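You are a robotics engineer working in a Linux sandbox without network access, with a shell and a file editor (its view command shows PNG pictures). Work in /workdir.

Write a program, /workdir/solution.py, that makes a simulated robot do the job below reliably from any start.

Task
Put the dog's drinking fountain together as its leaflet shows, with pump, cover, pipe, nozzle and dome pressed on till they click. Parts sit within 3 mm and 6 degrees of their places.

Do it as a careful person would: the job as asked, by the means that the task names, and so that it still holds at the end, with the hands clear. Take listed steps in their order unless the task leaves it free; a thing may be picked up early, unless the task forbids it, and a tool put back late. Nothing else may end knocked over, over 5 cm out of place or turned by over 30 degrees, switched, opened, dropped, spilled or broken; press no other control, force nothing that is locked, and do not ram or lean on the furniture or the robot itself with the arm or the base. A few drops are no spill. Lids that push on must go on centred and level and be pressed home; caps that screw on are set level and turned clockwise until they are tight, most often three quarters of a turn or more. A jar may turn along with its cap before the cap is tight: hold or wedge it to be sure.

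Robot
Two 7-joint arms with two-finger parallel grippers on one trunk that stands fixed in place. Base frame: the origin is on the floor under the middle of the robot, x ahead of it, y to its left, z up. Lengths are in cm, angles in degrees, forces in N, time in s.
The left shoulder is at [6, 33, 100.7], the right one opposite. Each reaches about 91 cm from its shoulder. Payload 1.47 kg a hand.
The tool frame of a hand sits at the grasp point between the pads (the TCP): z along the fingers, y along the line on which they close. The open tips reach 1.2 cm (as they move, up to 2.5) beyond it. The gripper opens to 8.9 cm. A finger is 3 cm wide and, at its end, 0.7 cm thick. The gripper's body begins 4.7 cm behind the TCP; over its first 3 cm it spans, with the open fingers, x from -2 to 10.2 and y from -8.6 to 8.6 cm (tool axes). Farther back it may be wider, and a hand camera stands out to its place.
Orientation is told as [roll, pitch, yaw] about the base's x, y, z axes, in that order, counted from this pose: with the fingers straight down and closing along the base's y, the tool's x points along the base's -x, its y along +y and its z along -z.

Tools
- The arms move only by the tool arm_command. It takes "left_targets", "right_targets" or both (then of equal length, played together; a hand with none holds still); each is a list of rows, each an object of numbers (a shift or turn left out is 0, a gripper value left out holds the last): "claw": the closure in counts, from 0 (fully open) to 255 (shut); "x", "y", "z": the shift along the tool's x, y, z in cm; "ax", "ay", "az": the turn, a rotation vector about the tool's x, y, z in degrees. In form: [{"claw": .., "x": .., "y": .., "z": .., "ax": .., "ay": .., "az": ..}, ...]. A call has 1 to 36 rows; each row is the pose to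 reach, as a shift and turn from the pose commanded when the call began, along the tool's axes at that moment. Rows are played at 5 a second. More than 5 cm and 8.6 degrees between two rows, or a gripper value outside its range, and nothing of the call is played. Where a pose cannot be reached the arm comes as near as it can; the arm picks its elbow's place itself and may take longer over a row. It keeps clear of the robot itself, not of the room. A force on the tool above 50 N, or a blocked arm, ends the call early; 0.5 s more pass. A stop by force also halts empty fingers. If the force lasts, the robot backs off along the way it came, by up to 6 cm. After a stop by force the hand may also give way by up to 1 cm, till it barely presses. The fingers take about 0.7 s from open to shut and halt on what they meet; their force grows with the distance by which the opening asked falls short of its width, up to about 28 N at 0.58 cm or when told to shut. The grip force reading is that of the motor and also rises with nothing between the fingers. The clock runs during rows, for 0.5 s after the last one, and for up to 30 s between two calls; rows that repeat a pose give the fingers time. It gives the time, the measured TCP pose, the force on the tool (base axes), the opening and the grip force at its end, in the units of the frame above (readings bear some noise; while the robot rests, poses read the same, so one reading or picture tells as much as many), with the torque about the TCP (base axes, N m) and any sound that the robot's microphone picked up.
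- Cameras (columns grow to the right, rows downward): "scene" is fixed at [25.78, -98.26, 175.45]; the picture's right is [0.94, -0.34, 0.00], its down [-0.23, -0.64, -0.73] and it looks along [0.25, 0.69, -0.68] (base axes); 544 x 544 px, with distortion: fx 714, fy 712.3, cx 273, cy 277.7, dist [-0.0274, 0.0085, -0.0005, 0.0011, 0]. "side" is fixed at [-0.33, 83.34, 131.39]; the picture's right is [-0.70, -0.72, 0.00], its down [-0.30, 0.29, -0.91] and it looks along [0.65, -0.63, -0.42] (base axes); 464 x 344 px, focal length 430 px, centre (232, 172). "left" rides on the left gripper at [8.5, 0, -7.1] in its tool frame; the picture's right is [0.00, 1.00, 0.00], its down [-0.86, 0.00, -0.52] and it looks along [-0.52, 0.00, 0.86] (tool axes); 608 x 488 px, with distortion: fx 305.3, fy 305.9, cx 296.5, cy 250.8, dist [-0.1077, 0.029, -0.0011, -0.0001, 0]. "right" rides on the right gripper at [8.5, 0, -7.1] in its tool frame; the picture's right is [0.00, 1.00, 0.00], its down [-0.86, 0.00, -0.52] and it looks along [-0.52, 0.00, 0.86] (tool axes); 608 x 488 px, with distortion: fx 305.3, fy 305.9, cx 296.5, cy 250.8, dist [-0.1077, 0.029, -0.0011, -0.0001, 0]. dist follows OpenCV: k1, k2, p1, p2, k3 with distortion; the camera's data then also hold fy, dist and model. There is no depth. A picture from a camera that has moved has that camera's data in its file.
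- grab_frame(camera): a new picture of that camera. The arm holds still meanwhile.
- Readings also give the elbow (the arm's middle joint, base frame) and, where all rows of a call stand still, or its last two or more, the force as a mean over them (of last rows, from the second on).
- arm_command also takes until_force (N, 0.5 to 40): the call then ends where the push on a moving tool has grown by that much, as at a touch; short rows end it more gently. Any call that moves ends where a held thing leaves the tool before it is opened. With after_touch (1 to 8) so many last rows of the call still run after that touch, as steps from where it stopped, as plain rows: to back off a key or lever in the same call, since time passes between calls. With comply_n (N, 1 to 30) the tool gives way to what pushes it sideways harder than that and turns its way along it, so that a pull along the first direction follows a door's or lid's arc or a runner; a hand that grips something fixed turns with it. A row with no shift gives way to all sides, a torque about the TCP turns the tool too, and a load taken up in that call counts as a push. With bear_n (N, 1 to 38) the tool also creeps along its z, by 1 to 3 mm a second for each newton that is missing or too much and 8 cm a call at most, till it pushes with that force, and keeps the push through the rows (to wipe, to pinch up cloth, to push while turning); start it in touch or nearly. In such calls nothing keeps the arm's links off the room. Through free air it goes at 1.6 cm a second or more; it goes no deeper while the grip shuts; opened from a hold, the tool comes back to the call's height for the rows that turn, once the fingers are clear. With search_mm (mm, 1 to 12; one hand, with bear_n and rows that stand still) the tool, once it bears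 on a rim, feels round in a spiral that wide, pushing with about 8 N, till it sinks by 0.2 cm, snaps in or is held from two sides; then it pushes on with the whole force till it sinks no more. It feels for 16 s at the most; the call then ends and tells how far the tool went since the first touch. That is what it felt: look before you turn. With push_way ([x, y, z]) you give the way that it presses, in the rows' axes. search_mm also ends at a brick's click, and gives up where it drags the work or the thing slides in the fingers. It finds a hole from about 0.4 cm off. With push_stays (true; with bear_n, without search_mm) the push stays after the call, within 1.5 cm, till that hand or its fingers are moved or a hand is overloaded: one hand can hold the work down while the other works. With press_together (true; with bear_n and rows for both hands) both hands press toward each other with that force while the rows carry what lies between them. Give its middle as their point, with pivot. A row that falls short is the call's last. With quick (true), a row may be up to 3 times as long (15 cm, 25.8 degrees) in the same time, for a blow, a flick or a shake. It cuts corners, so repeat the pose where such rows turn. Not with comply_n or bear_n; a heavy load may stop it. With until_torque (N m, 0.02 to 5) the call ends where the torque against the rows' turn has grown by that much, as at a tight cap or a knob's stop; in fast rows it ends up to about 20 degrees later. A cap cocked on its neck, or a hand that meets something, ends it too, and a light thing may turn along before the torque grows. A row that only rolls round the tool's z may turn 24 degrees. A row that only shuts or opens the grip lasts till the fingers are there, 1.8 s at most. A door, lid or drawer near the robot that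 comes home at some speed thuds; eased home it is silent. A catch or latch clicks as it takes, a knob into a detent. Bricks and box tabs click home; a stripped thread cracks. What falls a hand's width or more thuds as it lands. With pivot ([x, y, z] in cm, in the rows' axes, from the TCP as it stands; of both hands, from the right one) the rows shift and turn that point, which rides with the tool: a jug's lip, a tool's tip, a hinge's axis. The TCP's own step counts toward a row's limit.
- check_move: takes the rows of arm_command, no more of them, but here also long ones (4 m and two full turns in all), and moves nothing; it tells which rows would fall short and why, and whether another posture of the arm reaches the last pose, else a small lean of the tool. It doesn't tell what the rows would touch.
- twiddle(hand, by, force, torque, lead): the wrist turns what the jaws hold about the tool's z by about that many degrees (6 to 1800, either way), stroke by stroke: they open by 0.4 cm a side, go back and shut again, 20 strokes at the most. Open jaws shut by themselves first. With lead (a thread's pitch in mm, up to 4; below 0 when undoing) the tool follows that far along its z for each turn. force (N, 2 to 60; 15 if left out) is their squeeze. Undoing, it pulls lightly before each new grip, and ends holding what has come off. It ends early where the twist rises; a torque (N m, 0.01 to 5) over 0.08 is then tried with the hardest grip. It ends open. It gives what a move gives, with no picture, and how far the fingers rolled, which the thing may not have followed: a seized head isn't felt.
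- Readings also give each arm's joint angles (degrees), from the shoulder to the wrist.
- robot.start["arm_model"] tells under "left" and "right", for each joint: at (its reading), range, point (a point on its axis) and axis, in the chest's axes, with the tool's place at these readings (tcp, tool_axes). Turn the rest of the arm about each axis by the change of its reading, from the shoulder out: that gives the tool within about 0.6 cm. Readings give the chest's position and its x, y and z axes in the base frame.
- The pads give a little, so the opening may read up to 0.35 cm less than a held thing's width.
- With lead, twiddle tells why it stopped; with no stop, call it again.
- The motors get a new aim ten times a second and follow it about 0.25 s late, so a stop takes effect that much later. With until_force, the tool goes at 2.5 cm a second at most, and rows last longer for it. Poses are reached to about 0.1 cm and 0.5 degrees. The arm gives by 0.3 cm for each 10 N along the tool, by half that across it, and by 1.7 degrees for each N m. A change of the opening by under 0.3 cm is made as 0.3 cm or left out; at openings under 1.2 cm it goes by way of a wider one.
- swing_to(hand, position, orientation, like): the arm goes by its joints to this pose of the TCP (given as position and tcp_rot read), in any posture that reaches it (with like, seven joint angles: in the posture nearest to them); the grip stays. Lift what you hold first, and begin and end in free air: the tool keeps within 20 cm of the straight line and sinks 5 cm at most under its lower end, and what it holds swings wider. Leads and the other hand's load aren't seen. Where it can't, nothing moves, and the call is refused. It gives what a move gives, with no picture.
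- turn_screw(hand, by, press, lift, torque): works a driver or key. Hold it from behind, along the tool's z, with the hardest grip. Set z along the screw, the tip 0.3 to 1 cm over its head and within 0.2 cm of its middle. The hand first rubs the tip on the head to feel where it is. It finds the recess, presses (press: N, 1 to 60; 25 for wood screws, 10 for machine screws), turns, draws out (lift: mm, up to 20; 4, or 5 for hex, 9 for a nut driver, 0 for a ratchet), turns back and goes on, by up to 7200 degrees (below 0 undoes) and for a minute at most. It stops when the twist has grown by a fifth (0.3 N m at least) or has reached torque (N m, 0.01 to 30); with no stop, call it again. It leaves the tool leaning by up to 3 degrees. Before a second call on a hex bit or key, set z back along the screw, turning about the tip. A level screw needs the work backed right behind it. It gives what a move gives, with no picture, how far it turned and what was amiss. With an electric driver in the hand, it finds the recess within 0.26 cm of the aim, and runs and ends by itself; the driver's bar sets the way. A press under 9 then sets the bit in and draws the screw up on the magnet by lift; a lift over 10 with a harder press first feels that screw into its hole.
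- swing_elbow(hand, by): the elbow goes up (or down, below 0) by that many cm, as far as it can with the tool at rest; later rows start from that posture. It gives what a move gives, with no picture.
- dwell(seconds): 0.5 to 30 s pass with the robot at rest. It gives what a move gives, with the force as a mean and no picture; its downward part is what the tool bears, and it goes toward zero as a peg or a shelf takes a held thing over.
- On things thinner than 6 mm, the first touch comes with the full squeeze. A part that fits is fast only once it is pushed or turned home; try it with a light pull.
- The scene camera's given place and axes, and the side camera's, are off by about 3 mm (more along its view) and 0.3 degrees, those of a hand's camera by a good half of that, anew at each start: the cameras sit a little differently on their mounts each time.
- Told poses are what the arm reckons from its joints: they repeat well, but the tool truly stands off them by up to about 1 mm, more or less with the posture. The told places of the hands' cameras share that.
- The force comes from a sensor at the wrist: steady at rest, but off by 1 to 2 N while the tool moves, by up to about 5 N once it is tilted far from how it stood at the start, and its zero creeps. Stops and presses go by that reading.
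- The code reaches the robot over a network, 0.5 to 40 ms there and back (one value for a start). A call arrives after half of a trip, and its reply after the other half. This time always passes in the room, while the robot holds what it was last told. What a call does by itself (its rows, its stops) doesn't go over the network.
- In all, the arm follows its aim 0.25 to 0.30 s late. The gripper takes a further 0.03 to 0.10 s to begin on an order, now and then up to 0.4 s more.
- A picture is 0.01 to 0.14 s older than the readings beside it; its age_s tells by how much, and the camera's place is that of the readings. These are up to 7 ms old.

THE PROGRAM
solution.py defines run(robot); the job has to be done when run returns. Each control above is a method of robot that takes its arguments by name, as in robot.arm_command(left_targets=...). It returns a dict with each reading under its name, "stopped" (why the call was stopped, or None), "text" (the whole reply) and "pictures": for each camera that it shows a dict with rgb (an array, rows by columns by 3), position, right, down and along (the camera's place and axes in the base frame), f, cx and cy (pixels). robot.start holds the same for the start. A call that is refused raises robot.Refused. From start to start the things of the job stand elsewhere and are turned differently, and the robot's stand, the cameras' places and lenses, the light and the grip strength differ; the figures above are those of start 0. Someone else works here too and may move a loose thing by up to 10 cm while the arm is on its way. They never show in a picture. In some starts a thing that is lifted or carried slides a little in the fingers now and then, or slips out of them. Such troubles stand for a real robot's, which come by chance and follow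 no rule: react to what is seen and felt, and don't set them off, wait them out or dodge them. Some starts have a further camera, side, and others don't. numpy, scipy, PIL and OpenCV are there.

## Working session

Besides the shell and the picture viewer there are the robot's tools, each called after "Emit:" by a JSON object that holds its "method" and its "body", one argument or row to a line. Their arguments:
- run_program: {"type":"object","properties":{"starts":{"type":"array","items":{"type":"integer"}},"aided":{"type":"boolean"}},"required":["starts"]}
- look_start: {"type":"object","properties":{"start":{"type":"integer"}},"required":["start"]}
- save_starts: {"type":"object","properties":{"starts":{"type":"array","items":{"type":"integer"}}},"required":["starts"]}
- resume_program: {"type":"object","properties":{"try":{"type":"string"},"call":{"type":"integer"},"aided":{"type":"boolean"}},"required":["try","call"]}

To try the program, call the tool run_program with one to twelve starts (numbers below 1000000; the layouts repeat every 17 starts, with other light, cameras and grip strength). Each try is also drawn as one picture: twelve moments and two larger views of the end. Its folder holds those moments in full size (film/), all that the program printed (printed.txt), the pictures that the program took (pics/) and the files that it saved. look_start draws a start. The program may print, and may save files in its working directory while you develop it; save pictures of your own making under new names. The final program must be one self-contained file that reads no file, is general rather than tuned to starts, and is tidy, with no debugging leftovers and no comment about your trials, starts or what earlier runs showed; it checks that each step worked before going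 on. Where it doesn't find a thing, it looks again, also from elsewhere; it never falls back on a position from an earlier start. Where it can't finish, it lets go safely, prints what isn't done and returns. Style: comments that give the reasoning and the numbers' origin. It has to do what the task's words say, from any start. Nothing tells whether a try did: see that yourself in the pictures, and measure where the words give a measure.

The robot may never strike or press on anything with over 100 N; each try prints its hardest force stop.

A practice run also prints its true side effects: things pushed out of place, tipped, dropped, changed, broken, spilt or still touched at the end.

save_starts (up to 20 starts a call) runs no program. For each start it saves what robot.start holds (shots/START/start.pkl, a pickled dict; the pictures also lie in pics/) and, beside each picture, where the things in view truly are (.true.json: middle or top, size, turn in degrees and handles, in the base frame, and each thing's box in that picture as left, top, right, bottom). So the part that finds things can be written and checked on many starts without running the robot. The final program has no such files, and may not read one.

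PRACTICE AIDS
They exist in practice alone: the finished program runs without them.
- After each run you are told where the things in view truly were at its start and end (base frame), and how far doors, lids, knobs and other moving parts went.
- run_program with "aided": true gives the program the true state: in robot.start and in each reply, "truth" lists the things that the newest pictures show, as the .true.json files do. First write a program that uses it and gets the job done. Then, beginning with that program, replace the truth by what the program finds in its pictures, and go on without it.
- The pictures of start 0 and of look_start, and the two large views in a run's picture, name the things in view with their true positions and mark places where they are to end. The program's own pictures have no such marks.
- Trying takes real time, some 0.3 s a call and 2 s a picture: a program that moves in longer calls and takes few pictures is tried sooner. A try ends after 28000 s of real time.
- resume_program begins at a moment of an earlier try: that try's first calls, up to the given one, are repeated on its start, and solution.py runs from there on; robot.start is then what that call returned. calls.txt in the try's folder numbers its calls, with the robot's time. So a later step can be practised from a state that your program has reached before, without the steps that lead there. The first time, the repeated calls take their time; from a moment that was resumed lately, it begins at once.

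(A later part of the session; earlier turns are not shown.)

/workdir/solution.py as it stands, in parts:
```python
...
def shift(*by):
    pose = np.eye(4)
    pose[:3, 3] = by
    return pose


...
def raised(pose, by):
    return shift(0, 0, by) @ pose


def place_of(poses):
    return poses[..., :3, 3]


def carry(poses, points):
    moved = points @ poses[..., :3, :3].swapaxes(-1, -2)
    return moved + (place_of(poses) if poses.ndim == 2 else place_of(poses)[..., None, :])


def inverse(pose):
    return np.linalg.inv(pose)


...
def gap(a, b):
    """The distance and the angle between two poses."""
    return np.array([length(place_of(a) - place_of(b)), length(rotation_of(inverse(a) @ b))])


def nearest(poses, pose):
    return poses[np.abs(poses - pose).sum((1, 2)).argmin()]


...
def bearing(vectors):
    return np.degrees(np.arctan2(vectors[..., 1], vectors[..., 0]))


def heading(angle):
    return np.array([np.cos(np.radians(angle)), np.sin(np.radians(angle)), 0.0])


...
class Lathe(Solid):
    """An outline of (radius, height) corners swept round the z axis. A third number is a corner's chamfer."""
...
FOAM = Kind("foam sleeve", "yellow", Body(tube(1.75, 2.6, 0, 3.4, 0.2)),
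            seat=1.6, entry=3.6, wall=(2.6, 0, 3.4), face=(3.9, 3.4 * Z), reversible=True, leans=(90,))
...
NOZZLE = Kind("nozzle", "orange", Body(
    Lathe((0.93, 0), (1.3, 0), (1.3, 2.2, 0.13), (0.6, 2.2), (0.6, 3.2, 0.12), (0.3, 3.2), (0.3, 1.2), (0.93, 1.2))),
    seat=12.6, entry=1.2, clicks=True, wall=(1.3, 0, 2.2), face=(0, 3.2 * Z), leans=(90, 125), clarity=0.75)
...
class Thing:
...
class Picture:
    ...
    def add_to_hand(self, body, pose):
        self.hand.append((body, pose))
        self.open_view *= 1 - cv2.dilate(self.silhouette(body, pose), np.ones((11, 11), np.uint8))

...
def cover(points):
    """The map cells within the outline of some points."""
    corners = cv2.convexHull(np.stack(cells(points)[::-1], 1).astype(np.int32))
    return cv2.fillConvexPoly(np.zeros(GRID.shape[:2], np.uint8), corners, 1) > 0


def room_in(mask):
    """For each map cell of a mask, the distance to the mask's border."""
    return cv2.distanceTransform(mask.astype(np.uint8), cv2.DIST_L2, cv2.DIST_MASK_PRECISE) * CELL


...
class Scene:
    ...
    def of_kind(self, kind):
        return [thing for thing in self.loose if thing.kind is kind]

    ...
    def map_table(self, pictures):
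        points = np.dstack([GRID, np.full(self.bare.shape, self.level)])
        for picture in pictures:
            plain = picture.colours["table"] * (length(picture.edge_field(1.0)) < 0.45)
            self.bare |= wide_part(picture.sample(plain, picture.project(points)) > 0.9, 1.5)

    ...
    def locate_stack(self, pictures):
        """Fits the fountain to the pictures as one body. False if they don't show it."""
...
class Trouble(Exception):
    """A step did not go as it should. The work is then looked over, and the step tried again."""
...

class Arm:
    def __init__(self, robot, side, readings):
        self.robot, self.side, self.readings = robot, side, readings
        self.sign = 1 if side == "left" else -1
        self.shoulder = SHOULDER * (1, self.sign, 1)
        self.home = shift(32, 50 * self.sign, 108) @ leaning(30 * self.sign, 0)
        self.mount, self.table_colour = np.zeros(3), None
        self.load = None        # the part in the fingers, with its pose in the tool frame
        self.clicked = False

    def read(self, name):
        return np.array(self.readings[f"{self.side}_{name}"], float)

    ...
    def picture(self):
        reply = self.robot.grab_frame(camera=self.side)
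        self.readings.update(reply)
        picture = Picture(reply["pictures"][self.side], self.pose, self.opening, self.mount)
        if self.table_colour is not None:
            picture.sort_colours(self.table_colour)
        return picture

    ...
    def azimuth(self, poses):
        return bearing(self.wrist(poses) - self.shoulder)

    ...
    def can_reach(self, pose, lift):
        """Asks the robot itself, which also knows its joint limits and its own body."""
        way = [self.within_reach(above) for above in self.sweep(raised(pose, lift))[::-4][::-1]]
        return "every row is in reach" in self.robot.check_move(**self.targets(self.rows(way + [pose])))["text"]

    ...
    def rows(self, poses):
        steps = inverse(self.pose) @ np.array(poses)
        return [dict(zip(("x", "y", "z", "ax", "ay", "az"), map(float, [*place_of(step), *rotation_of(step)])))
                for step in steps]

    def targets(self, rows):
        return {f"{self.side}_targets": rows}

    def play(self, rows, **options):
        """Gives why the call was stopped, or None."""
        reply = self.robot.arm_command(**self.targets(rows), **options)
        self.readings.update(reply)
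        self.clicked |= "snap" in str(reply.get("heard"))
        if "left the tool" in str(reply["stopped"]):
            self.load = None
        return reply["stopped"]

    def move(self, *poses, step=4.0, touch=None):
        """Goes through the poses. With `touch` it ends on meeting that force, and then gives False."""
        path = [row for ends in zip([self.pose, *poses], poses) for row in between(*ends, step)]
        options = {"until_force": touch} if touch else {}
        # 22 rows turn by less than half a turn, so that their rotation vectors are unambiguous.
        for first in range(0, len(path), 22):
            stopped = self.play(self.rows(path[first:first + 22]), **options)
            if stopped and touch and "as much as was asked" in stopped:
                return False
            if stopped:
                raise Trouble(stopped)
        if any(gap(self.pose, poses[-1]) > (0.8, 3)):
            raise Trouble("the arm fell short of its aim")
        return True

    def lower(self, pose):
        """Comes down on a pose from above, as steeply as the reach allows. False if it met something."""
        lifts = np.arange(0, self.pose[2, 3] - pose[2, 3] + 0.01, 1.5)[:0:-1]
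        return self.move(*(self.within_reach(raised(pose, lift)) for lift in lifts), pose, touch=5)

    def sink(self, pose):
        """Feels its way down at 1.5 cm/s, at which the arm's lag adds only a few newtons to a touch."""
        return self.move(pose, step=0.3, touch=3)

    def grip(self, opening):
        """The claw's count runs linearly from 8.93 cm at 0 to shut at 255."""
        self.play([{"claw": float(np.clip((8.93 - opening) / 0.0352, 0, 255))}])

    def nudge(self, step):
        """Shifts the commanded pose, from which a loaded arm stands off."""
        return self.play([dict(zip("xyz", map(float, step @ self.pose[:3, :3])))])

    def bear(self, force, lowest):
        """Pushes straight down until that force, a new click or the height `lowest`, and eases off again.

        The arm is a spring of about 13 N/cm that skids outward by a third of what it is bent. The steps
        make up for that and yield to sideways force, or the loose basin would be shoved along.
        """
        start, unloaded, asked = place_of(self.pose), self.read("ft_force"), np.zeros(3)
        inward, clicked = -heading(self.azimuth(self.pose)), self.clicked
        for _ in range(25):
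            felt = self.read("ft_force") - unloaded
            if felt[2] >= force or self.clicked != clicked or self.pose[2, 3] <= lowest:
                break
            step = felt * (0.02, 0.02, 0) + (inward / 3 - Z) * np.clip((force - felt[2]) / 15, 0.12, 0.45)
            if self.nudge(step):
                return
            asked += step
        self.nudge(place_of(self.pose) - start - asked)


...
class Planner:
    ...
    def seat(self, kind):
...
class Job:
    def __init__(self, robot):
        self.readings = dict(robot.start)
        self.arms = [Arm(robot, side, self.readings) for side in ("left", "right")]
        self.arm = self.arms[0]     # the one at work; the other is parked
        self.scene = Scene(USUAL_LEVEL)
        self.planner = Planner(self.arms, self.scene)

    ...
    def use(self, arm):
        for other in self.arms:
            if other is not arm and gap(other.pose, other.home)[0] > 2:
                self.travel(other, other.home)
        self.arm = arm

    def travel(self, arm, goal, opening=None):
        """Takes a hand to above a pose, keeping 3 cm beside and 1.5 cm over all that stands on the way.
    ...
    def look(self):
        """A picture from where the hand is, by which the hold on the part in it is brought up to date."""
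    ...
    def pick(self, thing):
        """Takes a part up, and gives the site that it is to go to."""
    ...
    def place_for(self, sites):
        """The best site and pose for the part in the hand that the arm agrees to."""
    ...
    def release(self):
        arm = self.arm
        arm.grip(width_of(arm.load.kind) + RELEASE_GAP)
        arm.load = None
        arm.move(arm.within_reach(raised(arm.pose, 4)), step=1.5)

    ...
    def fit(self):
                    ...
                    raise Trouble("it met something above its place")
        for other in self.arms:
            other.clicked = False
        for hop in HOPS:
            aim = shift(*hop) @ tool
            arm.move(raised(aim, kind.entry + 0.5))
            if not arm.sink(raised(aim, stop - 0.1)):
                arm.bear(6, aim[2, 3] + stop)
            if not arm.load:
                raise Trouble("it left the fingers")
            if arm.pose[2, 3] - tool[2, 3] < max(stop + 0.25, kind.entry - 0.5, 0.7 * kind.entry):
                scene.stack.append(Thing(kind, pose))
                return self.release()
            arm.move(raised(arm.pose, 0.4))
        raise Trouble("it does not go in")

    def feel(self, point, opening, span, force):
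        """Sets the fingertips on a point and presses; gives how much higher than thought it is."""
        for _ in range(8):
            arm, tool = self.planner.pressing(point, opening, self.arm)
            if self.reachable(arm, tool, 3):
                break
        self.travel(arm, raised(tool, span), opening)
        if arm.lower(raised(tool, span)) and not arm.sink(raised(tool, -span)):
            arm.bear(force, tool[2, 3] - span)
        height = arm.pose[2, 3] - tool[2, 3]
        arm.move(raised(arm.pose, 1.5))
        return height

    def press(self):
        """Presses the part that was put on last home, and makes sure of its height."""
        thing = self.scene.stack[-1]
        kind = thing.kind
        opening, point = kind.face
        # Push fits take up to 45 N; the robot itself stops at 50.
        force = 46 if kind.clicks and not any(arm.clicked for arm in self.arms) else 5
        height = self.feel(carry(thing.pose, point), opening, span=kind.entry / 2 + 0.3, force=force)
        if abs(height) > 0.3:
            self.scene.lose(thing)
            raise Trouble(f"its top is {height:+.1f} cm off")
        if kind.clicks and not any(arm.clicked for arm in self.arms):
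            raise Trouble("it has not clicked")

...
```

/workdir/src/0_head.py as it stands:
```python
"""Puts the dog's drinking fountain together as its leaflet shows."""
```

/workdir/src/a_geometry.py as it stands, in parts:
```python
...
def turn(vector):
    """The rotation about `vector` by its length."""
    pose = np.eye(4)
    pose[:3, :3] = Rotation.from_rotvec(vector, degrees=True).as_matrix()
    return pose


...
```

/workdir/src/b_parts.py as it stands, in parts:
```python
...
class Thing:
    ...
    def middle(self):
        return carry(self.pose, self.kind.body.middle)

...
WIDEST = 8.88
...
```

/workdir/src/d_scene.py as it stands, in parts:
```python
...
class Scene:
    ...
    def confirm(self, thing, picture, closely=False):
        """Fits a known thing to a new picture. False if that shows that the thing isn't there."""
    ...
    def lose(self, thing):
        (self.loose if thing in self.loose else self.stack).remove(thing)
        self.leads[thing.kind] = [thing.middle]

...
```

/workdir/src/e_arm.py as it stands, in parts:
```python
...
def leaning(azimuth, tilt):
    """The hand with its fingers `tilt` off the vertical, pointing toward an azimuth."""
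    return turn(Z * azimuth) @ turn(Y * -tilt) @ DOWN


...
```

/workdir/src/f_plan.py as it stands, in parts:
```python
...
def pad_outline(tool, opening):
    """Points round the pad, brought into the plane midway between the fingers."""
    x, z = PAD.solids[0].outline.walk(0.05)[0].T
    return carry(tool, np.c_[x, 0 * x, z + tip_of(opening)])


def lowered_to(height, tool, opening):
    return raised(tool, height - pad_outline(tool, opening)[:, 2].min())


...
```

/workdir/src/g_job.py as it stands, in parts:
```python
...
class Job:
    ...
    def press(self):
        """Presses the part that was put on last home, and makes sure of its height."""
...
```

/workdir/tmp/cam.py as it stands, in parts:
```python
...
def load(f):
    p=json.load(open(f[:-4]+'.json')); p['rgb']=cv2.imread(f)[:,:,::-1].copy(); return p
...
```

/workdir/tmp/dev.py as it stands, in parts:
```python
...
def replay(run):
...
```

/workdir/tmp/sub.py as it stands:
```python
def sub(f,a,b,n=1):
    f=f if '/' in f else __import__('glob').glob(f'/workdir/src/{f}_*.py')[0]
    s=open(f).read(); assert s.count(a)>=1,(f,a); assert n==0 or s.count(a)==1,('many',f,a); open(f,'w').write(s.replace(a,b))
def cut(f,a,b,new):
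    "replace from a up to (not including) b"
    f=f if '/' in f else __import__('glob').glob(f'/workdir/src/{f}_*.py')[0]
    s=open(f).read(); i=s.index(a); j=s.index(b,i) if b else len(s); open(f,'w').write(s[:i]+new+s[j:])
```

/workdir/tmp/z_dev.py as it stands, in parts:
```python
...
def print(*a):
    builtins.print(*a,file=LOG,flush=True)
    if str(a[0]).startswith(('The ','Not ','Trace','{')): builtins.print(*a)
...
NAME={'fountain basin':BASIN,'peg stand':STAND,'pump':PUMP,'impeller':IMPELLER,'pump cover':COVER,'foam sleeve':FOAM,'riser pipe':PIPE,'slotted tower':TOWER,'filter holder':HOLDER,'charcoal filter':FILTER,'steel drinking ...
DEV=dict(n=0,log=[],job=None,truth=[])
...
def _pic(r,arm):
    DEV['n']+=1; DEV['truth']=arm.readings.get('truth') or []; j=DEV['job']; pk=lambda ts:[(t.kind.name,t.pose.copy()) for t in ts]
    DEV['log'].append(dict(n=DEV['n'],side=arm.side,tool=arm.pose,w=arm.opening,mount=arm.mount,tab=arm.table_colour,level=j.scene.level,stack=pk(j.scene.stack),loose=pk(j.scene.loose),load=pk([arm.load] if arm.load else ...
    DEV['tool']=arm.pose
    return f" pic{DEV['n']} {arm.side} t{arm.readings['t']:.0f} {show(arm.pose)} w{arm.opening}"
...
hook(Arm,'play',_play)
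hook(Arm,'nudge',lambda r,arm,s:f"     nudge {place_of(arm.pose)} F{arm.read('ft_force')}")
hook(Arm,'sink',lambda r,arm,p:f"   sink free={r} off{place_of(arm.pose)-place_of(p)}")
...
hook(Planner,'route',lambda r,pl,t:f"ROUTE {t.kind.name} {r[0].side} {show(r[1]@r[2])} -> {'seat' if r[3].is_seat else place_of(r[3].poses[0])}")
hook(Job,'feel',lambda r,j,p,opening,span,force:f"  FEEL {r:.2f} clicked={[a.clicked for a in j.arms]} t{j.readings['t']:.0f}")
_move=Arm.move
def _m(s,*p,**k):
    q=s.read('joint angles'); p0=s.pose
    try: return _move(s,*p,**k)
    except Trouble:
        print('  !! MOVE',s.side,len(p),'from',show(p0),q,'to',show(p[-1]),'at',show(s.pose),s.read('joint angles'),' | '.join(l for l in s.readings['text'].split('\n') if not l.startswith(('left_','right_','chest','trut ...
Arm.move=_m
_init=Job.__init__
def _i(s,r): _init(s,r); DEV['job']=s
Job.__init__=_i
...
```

```bash
cd /workdir; cat > tmp/ed.py <<'E'
from sub import *
cut('e','    def bear(self','', '''    def bear(self, force, lowest, clicks=np.inf):
        """Pushes straight down until that force, the height `lowest` or that count of clicks, and eases off.

        The arm is a spring of about 13 N/cm that skids outward by a third of what it is bent. The steps
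        make up for that and yield to sideways force, which would shove the basin or lever a part off.
        """
        start, unloaded, inward = self.pose[2, 3], self.read("ft_force"), -heading(self.azimuth(self.pose))
        asked, yielded, easing = np.zeros(3), np.zeros(3), False
        for count in range(35):
            felt, bent = self.read("ft_force") - unloaded, self.pose[2, 3] - start - asked[2]
            easing |= felt[2] >= force or self.pose[2, 3] <= lowest or self.body.clicks >= clicks or count > 28
            if easing and bent < 0.2:
                return
            down = -max(bent / 2, min(bent, 0.45)) if easing else np.clip((force - felt[2]) / 15, 0.12, 0.45)
            yielded += felt * (0.02, 0.02, 0)
            aim = yielded + inward * max(0, bent + down * (easing or felt[2] > 2)) / 3 + (asked[2] - down) * Z
            if self.nudge(aim - asked):
                return
            asked = aim
'''.replace('self.body.','self.link.'))
sub('e','''class Arm:
    def __init__(self, robot, side, readings):
        self.robot, self.side, self.readings = robot, side, readings
''','''class Link:
    """The robot, with its latest readings and the count of push fits that have been heard to hold."""

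    def __init__(self, robot):
        self.robot, self.readings, self.clicks = robot, dict(robot.start), 0

    def call(self, control, **arguments):
        try:
            reply = getattr(self.robot, control)(**arguments)
        except self.robot.Refused as refusal:
            raise Trouble(f"the robot refused ({refusal})") from None
        self.readings.update(reply)
        heard = str(reply.get("heard"))
        self.clicks += heard.count("snap") - heard.count("pop")
        return reply


class Arm:
    def __init__(self, link, side):
        self.link, self.side = link, side
''')
sub('e','''        self.clicked = False
''','')
sub('e','np.array(self.readings[','np.array(self.link.readings[')
sub('e','''        reply = self.robot.grab_frame(camera=self.side)
        self.readings.update(reply)
''','''        reply = self.link.call("grab_frame", camera=self.side)
''')
sub('e','self.robot.check_move(**self','self.link.call("check_move", **self')
cut('e','        reply = self.robot.arm_command','    def move(','''        return self.link.call("arm_command", **self.targets(rows), **options)["stopped"]

''')
sub('g','''        self.readings = dict(robot.start)
        self.arms = [Arm(robot, side, self.readings) for side in ("left", "right")]
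''','''        self.link = Link(robot)
        self.arms = [Arm(self.link, side) for side in ("left", "right")]
''')
sub('g','''        for other in self.arms:
            other.clicked = False
''','')
sub('g','''            if not arm.load:
                raise Trouble("it left the fingers")
''','')
sub('g','def feel(self, point, opening, span, force):','def feel(self, point, opening, span, force, clicks=np.inf):')
sub('g','arm.bear(force, tool[2, 3] - span)','arm.bear(force, tool[2, 3] - span, clicks)')
cut('g','        # Push fits take up to','        if abs(height) > 0.3','''        # The push fits all lie in one line, so a press on the last also fastens any that has sprung loose.
        # They take up to 45 N; the robot itself stops at 50.
        due = sum(other.kind.clicks for other in self.scene.stack) if kind.clicks else -np.inf
        force, clicks = (46, due) if self.link.clicks < due else (5, np.inf)
        height = self.feel(carry(thing.pose, point), opening, kind.entry / 2 + 0.3, force, clicks)
''')
sub('g','if kind.clicks and not any(arm.clicked for arm in self.arms):','if self.link.clicks < due:')
sub('b','(0.6, 3.2, 0.12), (0.3, 3.2), (0.3, 1.2), (0.93, 1.2)','(0.6, 3.2, 0.12), (0, 3.2), (0, 1.2), (0.93, 1.2)')
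sub('b','Lathe((0.93, 0), (1.3, 0)','Lathe((0.93, 0, 0.12), (1.3, 0)')
f='/workdir/tmp/z_dev.py'
sub(f,'arm.readings','arm.link.readings',0); sub(f,"s.readings['text']","s.link.readings['text']")
sub(f,'''lambda r,j,p,opening,span,force:f"  FEEL {r:.2f} clicked={[a.clicked for a in j.arms]} t{j.readings['t']:.0f}"''','''lambda r,j,*a,**k:f"  FEEL {r:.2f} clicks={j.link.clicks} t{j.link.readings['t']:.0f}"''')
sub(f,"def _i(s,r): _init(s,r); DEV['job']=s","def _i(s,r): _init(s,r); DEV['job']=s")
sub(f,'''f"     nudge {place_of(arm.pose)} F{arm.read('ft_force')}"''','''f"     nudge {place_of(arm.pose)} F{arm.read('ft_force')} w{arm.opening}"''')
E
(cd tmp; python3 ed.py)
cat > tmp/mkres.py <<'E'
# mkres.py run npic clicks [run npic clicks ...] -> tmp/z_res.py ; state as it was at picture npic
from dev import *
import base64,zlib
out={}
a=sys.argv[1:]
for run,n,t in zip(a[::3],a[1::3],a[2::3]):
    get=replay(run); n=int(n); d=get.L[n-1]
    sc=Scene(74.0); sc.map_table([get(k)[0] for k in range(1,7)])
    for e in get.L[6:10]:
        for k,q in e['stack']+e['loose']: sc.bare|=room_in(~cover(carry(q,KINDS[k].body.corners)))<1
    arms={e['side']:(e['mount'],e['tab']) for e in get.L[6:]}
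    out[float(t)]=dict(level=d['level'],stack=d['stack'],loose=d['loose'],bare=np.packbits(sc.bare),arms=arms)
open('/workdir/tmp/z_res.py','w').write('''
import base64,zlib
STATES=pickle.loads(zlib.decompress(base64.b64decode(%r)))
KINDS={k.name:k for k in NAME.values()}
def restored(robot):
    d=STATES[min(STATES,key=lambda t:abs(t-robot.start['t']))]; job=Job(robot); sc=job.scene
    sc.level=d['level']; sc.stack,sc.loose=([Thing(KINDS[k],q) for k,q in d[n]] for n in ('stack','loose'))
    sc.bare=np.unpackbits(d['bare'])[:sc.bare.size].reshape(sc.bare.shape)>0
    for a in job.arms: a.mount,a.table_colour=d['arms'][a.side]
    job.link.clicks=sum(t.kind.clicks for t in sc.stack); job.arm=max(job.arms,key=lambda a:gap(a.pose,a.home)[0])
    return job
def _run(robot): bench(restored(robot))
''' % base64.b64encode(zlib.compress(pickle.dumps(out))))
E
python3 tmp/mkres.py 013_start3 20 239 013_start3 48 590
cat > build.sh <<'E'
#!/bin/sh
cd /workdir
cat src/0_head.py src/[a-y]_*.py > solution.py
[ "$1" = dev ] && cat tmp/z_dev.py >> solution.py
[ "$1" = bench ] && cat tmp/z_dev.py tmp/z_res.py tmp/z_bench.py >> solution.py
python3 -m py_compile solution.py
E
cat > tmp/z_bench.py <<'E'

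def tr(name): return [{k:t[k] for k in ('centre','tilt','yaw')} for t in DEV['truth'] if t['name']==name]
def aim_at(job,kind):
    arm,scene=job.arm,job.scene
    site,pose=job.place_for([job.planner.seat(kind)])
    tool=raised(pose@inverse(arm.load.pose),site.lift)
    job.travel(arm,shift(*-heading(bearing(tool[:3,0]))*(kind.body.radius+2))@tool)
    p=arm.picture(); p.add_to_hand(kind.body,p.tool@arm.load.pose); scene.locate_stack([p])
    pose=nearest(job.planner.seat(kind).poses,pose); tool=pose@inverse(arm.load.pose)
    job.travel(arm,raised(tool,site.lift)); arm.lower(raised(tool,kind.entry+1.2))
    return tool
def line(arm,tool,tag=''):
    print(f"   {tag} off{place_of(arm.pose)-place_of(tool)} w{arm.opening} g{arm.read('grip_force')} F{arm.read('ft_force')}")
def foam_bench(job):
    scene=job.scene
    job.pick(scene.of_kind(FOAM)[0]); arm=job.arm
    tool=aim_at(job,FOAM)
    for w,off in ((4.6,(0,0,0)),(4.0,(0,0,0)),(3.2,(0,0,0)),(4.0,(0,0.2,0))):
        aim=tool@shift(*off)
        arm.move(raised(aim,5.2)); arm.grip(w); arm.picture(); print('TEST',w,off,tr('foam sleeve')); line(arm,tool)
        for h in (4.6,4.2,3.9,3.7,3.55,3.4,3.25,3.1,2.8,2.4):
            arm.play(arm.rows([raised(aim,h)])); line(arm,tool,h)
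            if arm.read('ft_force')[2]>8: break
        arm.picture(); print('  at',tr('foam sleeve'))
        for h in (3.4,3.8,4.6): arm.play(arm.rows([raised(aim,h)])); line(arm,tool,h)
def nozzle_bench(job):
    scene=job.scene
    job.pick(scene.of_kind(NOZZLE)[0]); arm=job.arm
    tool=aim_at(job,NOZZLE); job.look(); pose=nearest(job.planner.seat(NOZZLE).poses,tool@arm.load.pose); tool=pose@inverse(arm.load.pose)
    arm.sink(tool); arm.bear(15,tool[2,3]); line(arm,tool); arm.picture(); print(tr('nozzle'),tr('riser pipe'))
    scene.stack.append(Thing(NOZZLE,pose)); job.release(); arm.picture(); print(tr('nozzle'),tr('riser pipe'))
    job.link.clicks-=1
    job.feel(carry(pose,NOZZLE.face[1]),0,1.6,46,4); job.arm.picture(); print(tr('nozzle'),tr('riser pipe'))
def bench(job): (foam_bench if job.link.readings['t']<400 else nozzle_bench)(job)
E
./build.sh bench
```

```text
(no output)
```

Emit:
{"method": "resume_program", "body": {
  "try": "013_start3",
  "call": 140,
  "aided": true
}}

```text
start 3: the program ran to its end; ended at 315 s after 82 calls; force stops 0; side effects: fountain foam is still touched; picture: runs/014_start3/film.png
truly, at the start (base frame, cm): fountain basin middle [66.1, 1.5, 77.1], turned -94.0 degrees; impeller middle [56.7, 38.1, 75.3], turned -91.0 degrees; foam sleeve middle [54.4, -37.3, 75.7], turned -69.0 degrees; slotted tower middle [62.8, 24.0, 78.0], turned 59.0 degrees; filter holder middle [84.1, 39.8, 75.5], turned 146.0 degrees; charcoal filter middle [60.0, -21.6, 74.9], turned -70.0 degrees; charcoal filter middle [64.4, -43.5, 74.9], turned 89.0 degrees; steel drinking plate middle [74.9, -25.3, 75.2], turned 169.0 degrees; pump middle [51.9, -14.4, 75.6], turned 4.0 degrees; pump cover middle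 [44.4, -0.7, 75.6], turned 30.0 degrees; riser pipe middle [48.7, 20.0, 79.1], turned -93.0 degrees; nozzle middle [53.5, 44.4, 75.3], turned 18.0 degrees; splash dome middle [91.3, 21.1, 75.0], turned 153.0 degrees; peg stand middle [48.7, 20.0, 75.9], turned -93.0 degrees
truly, at the end (base frame, cm): fountain basin middle [66.1, 1.5, 77.1], turned -94.0 degrees; impeller middle [66.1, 1.5, 77.5], turned -120.0 degrees; foam sleeve middle [66.5, 1.3, 82.7], turned -45.0 degrees; slotted tower middle [62.8, 24.0, 78.0], turned 59.0 degrees; filter holder middle [84.1, 39.8, 75.5], turned 146.0 degrees; charcoal filter middle [60.0, -21.6, 74.9], turned -70.0 degrees; charcoal filter middle [64.4, -43.5, 74.9], turned 89.0 degrees; steel drinking plate middle [74.9, -25.3, 75.2], turned 169.0 degrees; pump middle [66.1, 1.5, 76.2], turned 18.0 degrees; pump cover middle [66.1, 1.5, 78.8], turned 45.0 degrees; riser pipe middle [48.7, 20.0, 79.1], turned -93.0 degrees; nozzle middle [53.5, 44.4, 75.3], turned 18.0 degrees; splash dome middle [91.3, 21.1, 75.0], turned 153.0 degrees; peg stand middle [48.7, 20.0, 75.9], turned -93.0 degrees; fountain leaflet middle [95.3, -8.7, 87.3], turned -93.0 degrees
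{'check_move': 3.1, 'arm_command': 206.2, 'grab_frame': 12.3} real 225 cpu 5 mounts [array([-0.08, -0.17,  0.11]), array([ 0.11,  0.09, -0.11])] level 74.15333271546011
```

```bash
cd /workdir; cut -c1-150 runs/014_start3/log.txt
```

```text
ROUTE foam sleeve right [ 54.59 -37.38  76.76] tilt0 az0 -> seat
 pic1 right t241 [ 54.55 -37.37  86.2 ] tilt0 az0 w8.88
  confirm foam sleeve True 0.66 [ 54.54 -37.31  75.85] lean0 e[ 0.14 -0.01  0.15] a0.0
   lower free=True off[-0.01 -0.05 -0.03] q[ 30.  21. -36. 124.  19.  41. -19.]
 pic2 right t245 [ 54.53 -37.36  80.42] tilt0 az0 w6.68
  confirm foam sleeve True 0.63 [ 54.52 -37.31  75.85] lean0 e[ 0.12 -0.01  0.15] a0.0
   lower free=True off[0.01 0.04 0.04] q[ 29.  27. -34. 124.  25.  36. -23.]
  !! t250 right heard=None stopped=stopped in row 1 (right hand): the held thing left the tool; the commanded pose is now the measured one [ 54.54 -37
 pic3 right t255 [62.2  -0.94 99.35] tilt0 az30 w4.6
  stack True 0.64 [66.33  1.42 77.28] e[ 0.23 -0.08  0.18] a0.0 top e[ 0.23 -0.08  0.15] a0.0
   lower free=True off[-0.01 -0.04 -0.01] q[ 40.  57. -21.  55.  18.  70.  -8.]
 pic4 right t262 [66.32  1.46 83.7 ] tilt1 az30 w4.6
TEST 4.6 (0, 0, 0) [{'centre': [66.2, 1.5, 82.5], 'tilt': 1, 'yaw': -40.0}]
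    off[-0.01  0.04  5.25] w4.6 g1.7 F[-0.2 -0.6 -0.1]
   4.6 off[ 0.01 -0.02  4.58] w4.6 g1.7 F[-0.4 -0.6 -0.1]
   4.2 off[-0.04  0.09  4.19] w4.6 g1.5 F[-0.3 -0.7 -0.1]
   3.9 off[-0.02 -0.07  3.87] w4.6 g2.2 F[-0.4 -0.4 -0.1]
   3.7 off[ 0.09 -0.    3.76] w4.6 g1.6 F[-0.4 -0.7  0.1]
   3.55 off[-0.06  0.08  3.56] w4.6 g1.6 F[-0.3 -0.4  0.2]
   3.4 off[-0.04  0.1   3.52] w4.6 g2.3 F[-1.2  0.8  2.6]
   3.25 off[-0.02  0.12  3.35] w4.6 g2.4 F[-1.7  2.8  2.8]
   3.1 off[-0.11  0.09  3.01] w4.6 g2.2 F[-1.8  4.1  2.9]
   2.8 off[-0.01  0.04  2.85] w4.6 g3.4 F[-2.4  4.6  2.4]
   2.4 off[ 0.05 -0.    2.47] w4.6 g3.3 F[-2.7  4.   3.6]
 pic5 right t270 [66.38  1.42 80.92] tilt0 az30 w4.6
  at [{'centre': [66.1, 1.7, 81.1], 'tilt': 5, 'yaw': -45.0}]
   3.4 off[ 0.12 -0.47  3.12] w4.64 g2.2 F[-0.4 -0.8  0.1]
   3.8 off[0.01 0.09 3.84] w4.6 g2.3 F[-0.4 -0.8 -0.1]
   4.6 off[-0.06 -0.03  4.54] w4.6 g1.8 F[-0.4 -0.6 -0.4]
   grip 4.0 -> 4.16 4.1N F[-0.4 -0.7 -0.1]
 pic6 right t275 [66.37  1.46 83.68] tilt0 az30 w4.16
TEST 4.0 (0, 0, 0) [{'centre': [66.5, 1.5, 83.4], 'tilt': 2, 'yaw': -40.0}]
    off[0.04 0.04 5.23] w4.16 g4.1 F[-0.4 -0.7 -0.1]
   4.6 off[-0.06  0.02  4.66] w4.16 g3.9 F[-0.2 -0.6  0. ]
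   4.2 off[ 0.03 -0.12  4.08] w4.16 g4.5 F[-0.3 -0.7  0. ]
   3.9 off[0.05 0.05 3.95] w4.16 g4.3 F[-0.3 -0.9  0. ]
   3.7 off[-0.06  0.06  3.55] w4.16 g4.4 F[-0.4 -0.8 -0.2]
   3.55 off[ 0.   -0.05  3.67] w4.16 g4.5 F[-0.4 -0.7 -0.3]
   3.4 off[-0.05  0.06  3.47] w4.16 g3.9 F[-0.4 -0.7 -0.1]
   3.25 off[ 0.13 -0.    3.28] w4.16 g4.4 F[-0.4 -0.4  0. ]
   3.1 off[-0.09  0.02  2.98] w4.16 g4.6 F[-0.3 -0.7 -0.2]
   2.8 off[-0.03 -0.    2.89] w4.16 g4.3 F[-0.5 -0.5 -0.2]
   2.4 off[0.07 0.03 2.68] w4.16 g4.2 F[-0.3 -1.   4.4]
 pic7 right t284 [66.4   1.45 81.13] tilt1 az30 w4.16
  at [{'centre': [66.6, 1.5, 80.9], 'tilt': 2, 'yaw': -40.0}]
   3.4 off[-0.06 -0.02  3.02] w4.16 g4.4 F[-0.7 -0.7  0. ]
   3.8 off[ 0.04 -0.03  3.87] w4.16 g4.2 F[-0.3 -0.4  0. ]
   4.6 off[-0.02  0.03  4.54] w4.16 g4.0 F[-0.4 -0.7  0. ]
   grip 3.2 -> 3.56 11.5N F[-0.5 -0.5 -0.2]
 pic8 right t289 [66.31  1.42 83.7 ] tilt0 az30 w3.56
TEST 3.2 (0, 0, 0) [{'centre': [66.4, 1.5, 83.4], 'tilt': 2, 'yaw': -40.0}]
    off[-0.02 -0.    5.25] w3.56 g11.5 F[-0.5 -0.5 -0.2]
   4.6 off[0.   0.02 4.65] w3.56 g11.2 F[-0.3 -0.5 -0.1]
   4.2 off[0.   0.03 4.18] w3.56 g11.2 F[-0.3 -0.5 -0.1]
   3.9 off[-0.01 -0.04  3.88] w3.56 g11.5 F[-0.3 -0.5 -0.1]
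   3.7 off[-0.04  0.03  3.67] w3.56 g11.5 F[-0.4 -0.4 -0.1]
   3.55 off[ 0.   -0.08  3.56] w3.56 g11.3 F[-0.2 -0.4  0. ]
   3.4 off[0.06 0.08 3.45] w3.56 g10.9 F[-0.3 -0.5  0. ]
   3.25 off[-0.04  0.03  3.26] w3.56 g11.4 F[-0.4 -0.7 -0.1]
   3.1 off[ 0.   -0.06  3.13] w3.56 g10.8 F[-0.5 -0.3  1.3]
   2.8 off[-0.01  0.07  2.82] w3.56 g11.4 F[-1.1  1.1  2.1]
   2.4 off[0.01 0.06 2.81] w3.6 g12.4 F[-3.   1.3  7.7]
 pic9 right t298 [66.34  1.48 81.26] tilt0 az30 w3.6
  at [{'centre': [66.5, 1.6, 80.9], 'tilt': 1, 'yaw': -41.0}]
   3.4 off[-0.05  0.01  2.81] w3.56 g12.6 F[0.  2.8 0.6]
   3.8 off[ 0.03 -0.11  3.9 ] w3.56 g11.1 F[-0.3 -0.4 -0.2]
   4.6 off[ 0.03 -0.03  4.56] w3.56 g11.0 F[-0.4 -0.5 -0.3]
   grip 4.0 -> 4.08 4.8N F[-0.4 -0.4 -0.1]
 pic10 right t304 [66.42  1.2  83.62] tilt0 az30 w4.08
TEST 4.0 (0, 0.2, 0) [{'centre': [66.5, 1.2, 83.2], 'tilt': 1, 'yaw': -44.0}]
    off[ 0.09 -0.22  5.17] w4.08 g4.8 F[-0.4 -0.4 -0.1]
   4.6 off[ 0.07 -0.09  4.7 ] w4.08 g4.6 F[-0.6 -0.2  0.1]
   4.2 off[ 0.13 -0.24  4.13] w4.08 g4.8 F[-0.4 -0.3 -0.2]
   3.9 off[ 0.05 -0.13  3.9 ] w4.08 g3.9 F[-0.2 -0.5  0. ]
   3.7 off[ 0.11 -0.24  3.68] w4.08 g4.0 F[-0.3 -0.4  0. ]
   3.55 off[ 0.04 -0.13  3.57] w4.08 g4.5 F[-0.3 -0.4 -0.3]
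   3.4 off[ 0.17 -0.22  3.36] w4.08 g4.3 F[-0.4 -0.4 -0.2]
   3.25 off[ 0.05 -0.13  3.27] w4.08 g4.5 F[-0.4 -0.3 -0.3]
   3.1 off[ 0.09 -0.21  3.05] w4.08 g4.5 F[-0.1 -0.5 -0.5]
   2.8 off[ 0.17 -0.15  2.87] w4.08 g4.5 F[-0.2 -0.5  0.2]
   2.4 off[ 0.18 -0.14  2.84] w4.08 g4.1 F[-1.2 -1.1  5.3]
 pic11 right t312 [66.51  1.28 81.29] tilt0 az30 w4.08
  at [{'centre': [66.6, 1.3, 80.9], 'tilt': 1, 'yaw': -44.0}]
   3.4 off[-0.02 -0.2   2.92] w4.08 g4.2 F[-0.2 -0.2 -0.2]
   3.8 off[ 0.07 -0.18  3.81] w4.08 g4.1 F[-0.3 -0.2 -0.3]
   4.6 off[ 0.11 -0.12  4.67] w4.08 g5.1 F[-0.2 -0.3 -0.2]
{'check_move': 3.1, 'arm_command': 206.2, 'grab_frame': 12.3} real 225 cpu 5 mounts [array([-0.08, -0.17,  0.11]), array([ 0.11,  0.09, -0.11])] level
```

```bash
cd /workdir; cat > tmp/ed.py <<'E'
from sub import *
cut('/workdir/tmp/z_bench.py','def foam_bench','def nozzle_bench','''def wall_pick(job,arm,thing,az,tilt,depth,off):
    scene=job.scene
    def tool_for(): 
        t=shift(*thing.middle[:2],0)@turn(Z*az)@shift(0,1.78,0)@leaning(0,tilt)
        t=lowered_to(thing.pose[2,3]+3.4-depth,t,2.0); pad=pad_outline(t,2.0); low=pad[pad[:,2]<thing.pose[2,3]+3.4]
        x=(low-thing.middle)@heading(az); return shift(*-heading(az)*(x.max()+x.min())/2)@t
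    job.travel(arm,tool_for(),WIDEST); scene.confirm(thing,job.look(),True); arm.grip(2.85)
    arm.lower(raised(tool_for(),depth+1)); scene.confirm(thing,job.look(),True)
    tool=tool_for(); arm.lower(raised(tool@shift(*off),depth+0.3)); arm.lower(tool@shift(*off)); line(arm,tool,'in'); arm.picture(); print(tr('foam sleeve'))
    arm.grip(0); line(arm,tool,'shut'); arm.picture(); print(tr('foam sleeve'))
    arm.load=Thing(FOAM,inverse(tool)@thing.pose); arm.move(raised(arm.pose,3)); line(arm,tool,'up'); job.look(); print(tr('foam sleeve'))
    return tool
def foam_bench(job):
    scene=job.scene; arm=job.arm; thing=scene.of_kind(FOAM)[0]; scene.loose.remove(thing); scene.loose.append(thing)
    for tilt,depth,off in ((20,1.1,(0,0,0)),(0,0.9,(0.3,0,0)),(0,0.9,(0,0,0))):
        print('WALL',tilt,depth,off)
        tool=wall_pick(job,arm,thing,0,tilt,depth,off)
        if off[0] or tilt:
            arm.lower(tool); arm.grip(2.85); arm.load=None; arm.move(raised(arm.pose,3))
    scene.lose(thing)
    pose=raised(scene.stack[0].pose,FOAM.seat)@turn(Z*(30-bearing(scene.stack[0].pose[:3,0])+bearing(thing.pose[:3,0]))); tool=pose@inverse(arm.load.pose)
    job.travel(arm,shift(-4,-2,6)@tool); p=job.look(); scene.locate_stack([p])
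    pose[:2,3]=scene.stack[0].pose[:2,3]; tool=pose@inverse(arm.load.pose)
    job.travel(arm,raised(tool,6)); arm.lower(raised(tool,4.8)); job.look(); print(tr('foam sleeve'))
    arm.sink(raised(tool,2.5)); line(arm,tool); arm.picture(); print(tr('foam sleeve'))
    arm.grip(2.85); arm.load=None; line(arm,tool); arm.picture(); print(tr('foam sleeve')); arm.move(raised(arm.pose,3)); arm.picture(); print(tr('foam sleeve'))
    scene.stack.append(Thing(FOAM,pose)); job.press(); job.arm.picture(); print(tr('foam sleeve'))
''')
E
(cd tmp; python3 ed.py); ./build.sh bench
```

```text
(no output)
```

Emit:
{"method": "resume_program", "body": {
  "try": "013_start3",
  "call": 140,
  "aided": true
}}

```text
start 3: the program ran to its end; ended at 248 s after 12 calls; force stops 0; side effects: fountain foam is still touched; picture: runs/015_start3/film.png
truly, at the start (base frame, cm): fountain basin middle [66.1, 1.5, 77.1], turned -94.0 degrees; impeller middle [56.7, 38.1, 75.3], turned -91.0 degrees; foam sleeve middle [54.4, -37.3, 75.7], turned -69.0 degrees; slotted tower middle [62.8, 24.0, 78.0], turned 59.0 degrees; filter holder middle [84.1, 39.8, 75.5], turned 146.0 degrees; charcoal filter middle [60.0, -21.6, 74.9], turned -70.0 degrees; charcoal filter middle [64.4, -43.5, 74.9], turned 89.0 degrees; steel drinking plate middle [74.9, -25.3, 75.2], turned 169.0 degrees; pump middle [51.9, -14.4, 75.6], turned 4.0 degrees; pump cover middle [44.4, -0.7, 75.6], turned 30.0 degrees; riser pipe middle [48.7, 20.0, 79.1], turned -93.0 degrees; nozzle middle [53.5, 44.4, 75.3], turned 18.0 degrees; splash dome middle [91.3, 21.1, 75.0], turned 153.0 degrees; peg stand middle [48.7, 20.0, 75.9], turned -93.0 degrees
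truly, at the end (base frame, cm): fountain basin middle [66.1, 1.5, 77.1], turned -94.0 degrees; foam sleeve middle [54.5, -37.3, 78.8], turned -67.0 degrees; slotted tower middle [62.8, 24.0, 78.0], turned 59.0 degrees; filter holder middle [84.1, 39.8, 75.5], turned 146.0 degrees; charcoal filter middle [60.0, -21.6, 74.9], turned -70.0 degrees; charcoal filter middle [64.4, -43.5, 74.9], turned 89.0 degrees; steel drinking plate middle [74.9, -25.3, 75.2], turned 169.0 degrees; pump middle [66.1, 1.5, 76.2], turned 18.0 degrees; pump cover middle [66.1, 1.5, 78.8], turned 45.0 degrees; riser pipe middle [48.7, 20.0, 79.1], turned -93.0 degrees; nozzle middle [53.5, 44.4, 75.3], turned 18.0 degrees; splash dome middle [91.3, 21.1, 75.0], turned 153.0 degrees
Traceback (most recent call last):
  File "solution.py", line 1682, in run
    try: _run(robot)
         ~~~~^^^^^^^
  File "solution.py", line 1697, in _run
    def _run(robot): bench(restored(robot))
                     ~~~~~^^^^^^^^^^^^^^^^^
  File "solution.py", line 1746, in bench
    def bench(job): (foam_bench if job.link.readings['t']<400 else nozzle_bench)(job)
                    ~~~~~~~~~~~~~~~~~~~~~~~~~~~~~~~~~~~~~~~~~~~~~~~~~~~~~~~~~~~~^^^^^
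  File "solution.py", line 1727, in foam_bench
    tool=wall_pick(job,arm,thing,0,tilt,depth,off)
  File "solution.py", line 1721, in wall_pick
    arm.load=Thing(FOAM,inverse(tool)@thing.pose); arm.move(raised(arm.pose,3)); line(arm,tool,'up'); job.look(); print(tr('foam sleeve'))
                                                                                                      ~~~~~~~~^^
  File "solution.py", line 1386, in look
    raise Trouble("it is not in the fingers as it was taken")
<run_path>.Trouble: it is not in the fingers as it was taken

{'arm_command': 21.6, 'grab_frame': 5.1} real 28 cpu 2 mounts [array([-0.08, -0.17,  0.11]), array([ 0.11,  0.09, -0.11])] level 74.15333271546011
```

```bash
cd /workdir; cut -c1-150 runs/015_start3/log.txt
```

```text
WALL 20 1.1 (0, 0, 0)
 pic1 right t239 [ 53.98 -35.59  86.62] tilt20 az0 w8.88
  confirm foam sleeve True 0.70 [ 54.51 -37.33  75.85] lean0 e[ 0.11 -0.03  0.15] a0.0
   lower free=True off[-0.04 -0.02 -0.04] q[ 37.  12. -36. 142.  36.  10. -31.]
 pic2 right t244 [ 53.93 -35.57  81.24] tilt20 az0 w2.89
  confirm foam sleeve True 0.64 [ 54.48 -37.3   75.85] lean0 e[ 0.08 -0.    0.15] a0.0
   lower free=True off[0.06 0.   0.03] q[ 35.  13. -33. 141.  39.  10. -34.]
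   lower free=True off[ 0.   -0.01 -0.03] q[ 31.  16. -28. 140.  44.   8. -38.]
   in off[ 0.   -0.01 -0.03] w2.89 g0.1 F[-1.   0.4 -1.1]
 pic3 right t246 [ 53.94 -35.53  79.15] tilt20 az0 w2.89
[{'centre': [54.4, -37.3, 75.7], 'tilt': 0, 'yaw': -69.0}]
   grip 0.0 -> 1.36 27.4N F[-1.1  0.3 -0.9]
   shut off[-0.01 -0.03 -0.02] w1.36 g27.4 F[-1.1  0.3 -0.9]
 pic4 right t247 [ 53.93 -35.55  79.16] tilt20 az-0 w1.36
[{'centre': [54.5, -37.3, 75.8], 'tilt': 1, 'yaw': -67.0}]
   up off[-0.01  0.01  2.98] w1.12 g27.9 F[-0.9  0.1 -1.1]
 pic5 right t248 [ 53.93 -35.51  82.16] tilt20 az-0 w1.12
  hold 0.11 d[-1.56 -0.05  0.75] r[ -0.08 -10.99  -0.1 ] e[-0.93  0.05 -1.23] a10.4
Traceback (most recent call last):
  File "solution.py", line 1682, in run
    try: _run(robot)
         ~~~~^^^^^^^
  File "solution.py", line 1697, in _run
    def _run(robot): bench(restored(robot))
                     ~~~~~^^^^^^^^^^^^^^^^^
  File "solution.py", line 1746, in bench
    def bench(job): (foam_bench if job.link.readings['t']<400 else nozzle_bench)(job)
                    ~~~~~~~~~~~~~~~~~~~~~~~~~~~~~~~~~~~~~~~~~~~~~~~~~~~~~~~~~~~~^^^^^
  File "solution.py", line 1727, in foam_bench
    tool=wall_pick(job,arm,thing,0,tilt,depth,off)
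  File "solution.py", line 1721, in wall_pick
    arm.load=Thing(FOAM,inverse(tool)@thing.pose); arm.move(raised(arm.pose,3)); line(arm,tool,'up'); job.look(); print(tr('foam sleeve'))
                                                                                                      ~~~~~~~~^^
  File "solution.py", line 1386, in look
    raise Trouble("it is not in the fingers as it was taken")
<run_path>.Trouble: it is not in the fingers as it was taken

{'arm_command': 21.6, 'grab_frame': 5.1} real 28 cpu 2 mounts [array([-0.08, -0.17,  0.11]), array([ 0.11,  0.09, -0.11])] level 74.15333271546011
```

```bash
cd /workdir; cat > tmp/t25.py <<'E'
import sys,glob,cv2,os,numpy as np
F=sorted([f for f in glob.glob(f'/workdir/runs/{sys.argv[1]}/pics/*.png') if not os.path.basename(f).startswith('000')],key=lambda f:int(os.path.basename(f).split('_')[0]))
ims=[cv2.imread(F[int(n)-1])[140:460,136:456] for n in sys.argv[2:]]
while len(ims)%4: ims.append(0*ims[0])
cv2.imwrite('/workdir/tmp/o.png',np.vstack([np.hstack(ims[i:i+4]) for i in range(0,len(ims),4)]))
E
python3 tmp/t25.py 015_start3 2 3 4 5
```

```text
(no output)
```

View /workdir/tmp/o.png

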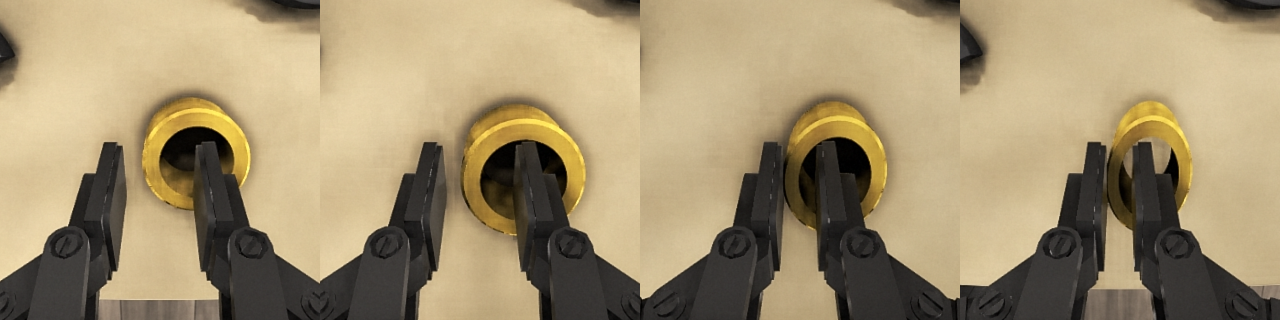

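```bash
cd /workdir; cat > tmp/ed.py <<'E'
from sub import *
cut('/workdir/tmp/z_bench.py','def wall_pick','def nozzle_bench','''def foam_bench(job):
    scene=job.scene
    job.pick(scene.of_kind(FOAM)[0]); arm=job.arm
    tool=aim_at(job,FOAM)
    for off,h in (((0,0,0),3.6),((0.25,0,0),3.6),((0,0.25,0),3.6),((-0.3,0,0),3.6),((0,-0.3,0),3.6),((0.2,0.2,0),4.0)):
        aim=tool@shift(*off)
        arm.move(raised(aim,4.4)); arm.picture(); print('TEST',off,h,tr('foam sleeve')); line(arm,tool)
        arm.move(raised(aim,h),step=0.3); line(arm,tool)
        arm.grip(5.35); line(arm,tool); arm.picture(); print('  opened',tr('foam sleeve'))
        z=tr('foam sleeve')[0]['centre'][2]
        if z>77.5:
            arm.grip(6.3); arm.picture(); print('  wider',tr('foam sleeve'))
            arm.move(raised(tool,5.5)); arm.grip(3.9); arm.sink(raised(tool,1.3)); line(arm,tool); arm.picture(); print('  pushed',tr('foam sleeve'))
            arm.move(raised(arm.pose,1)); z=tr('foam sleeve')[0]['centre'][2]
            if z>77.6: return
        arm.grip(6.3); arm.move(tool); arm.grip(4.9); line(arm,tool,'regrip'); arm.move(raised(tool,4.4),step=0.5); line(arm,tool,'up')
''')
E
(cd tmp; python3 ed.py); ./build.sh bench
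```

```text
(no output)
```

Emit:
{"method": "resume_program", "body": {
  "try": "013_start3",
  "call": 140,
  "aided": true
}}

```text
start 3: the program ran to its end; ended at 318 s after 68 calls; force stops 0; side effects: fountain foam is still touched; picture: runs/016_start3/film.png
truly, at the start (base frame, cm): fountain basin middle [66.1, 1.5, 77.1], turned -94.0 degrees; impeller middle [56.7, 38.1, 75.3], turned -91.0 degrees; foam sleeve middle [54.4, -37.3, 75.7], turned -69.0 degrees; slotted tower middle [62.8, 24.0, 78.0], turned 59.0 degrees; filter holder middle [84.1, 39.8, 75.5], turned 146.0 degrees; charcoal filter middle [60.0, -21.6, 74.9], turned -70.0 degrees; charcoal filter middle [64.4, -43.5, 74.9], turned 89.0 degrees; steel drinking plate middle [74.9, -25.3, 75.2], turned 169.0 degrees; pump middle [51.9, -14.4, 75.6], turned 4.0 degrees; pump cover middle [44.4, -0.7, 75.6], turned 30.0 degrees; riser pipe middle [48.7, 20.0, 79.1], turned -93.0 degrees; nozzle middle [53.5, 44.4, 75.3], turned 18.0 degrees; splash dome middle [91.3, 21.1, 75.0], turned 153.0 degrees; peg stand middle [48.7, 20.0, 75.9], turned -93.0 degrees
truly, at the end (base frame, cm): fountain basin middle [66.1, 1.5, 77.1], turned -94.0 degrees; foam sleeve middle [66.2, 1.5, 81.8], turned -32.0 degrees; slotted tower middle [62.8, 24.0, 78.0], turned 59.0 degrees; filter holder middle [84.1, 39.8, 75.5], turned 146.0 degrees; charcoal filter middle [60.0, -21.6, 74.9], turned -70.0 degrees; charcoal filter middle [64.4, -43.5, 74.9], turned 89.0 degrees; steel drinking plate middle [74.9, -25.3, 75.2], turned 169.0 degrees; pump middle [66.1, 1.5, 76.2], turned 18.0 degrees; pump cover middle [66.1, 1.5, 78.8], turned 45.0 degrees; riser pipe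 middle [48.7, 20.0, 79.1], turned -93.0 degrees; nozzle middle [53.5, 44.4, 75.3], turned 18.0 degrees; splash dome middle [91.3, 21.1, 75.0], turned 153.0 degrees; peg stand middle [48.7, 20.0, 75.9], turned -93.0 degrees; fountain leaflet middle [95.3, -8.7, 87.3], turned -93.0 degrees
{'check_move': 4.1, 'arm_command': 310.3, 'grab_frame': 23.4} real 341 cpu 5 mounts [array([-0.08, -0.17,  0.11]), array([ 0.11,  0.09, -0.11])] level 74.15333271546011
```

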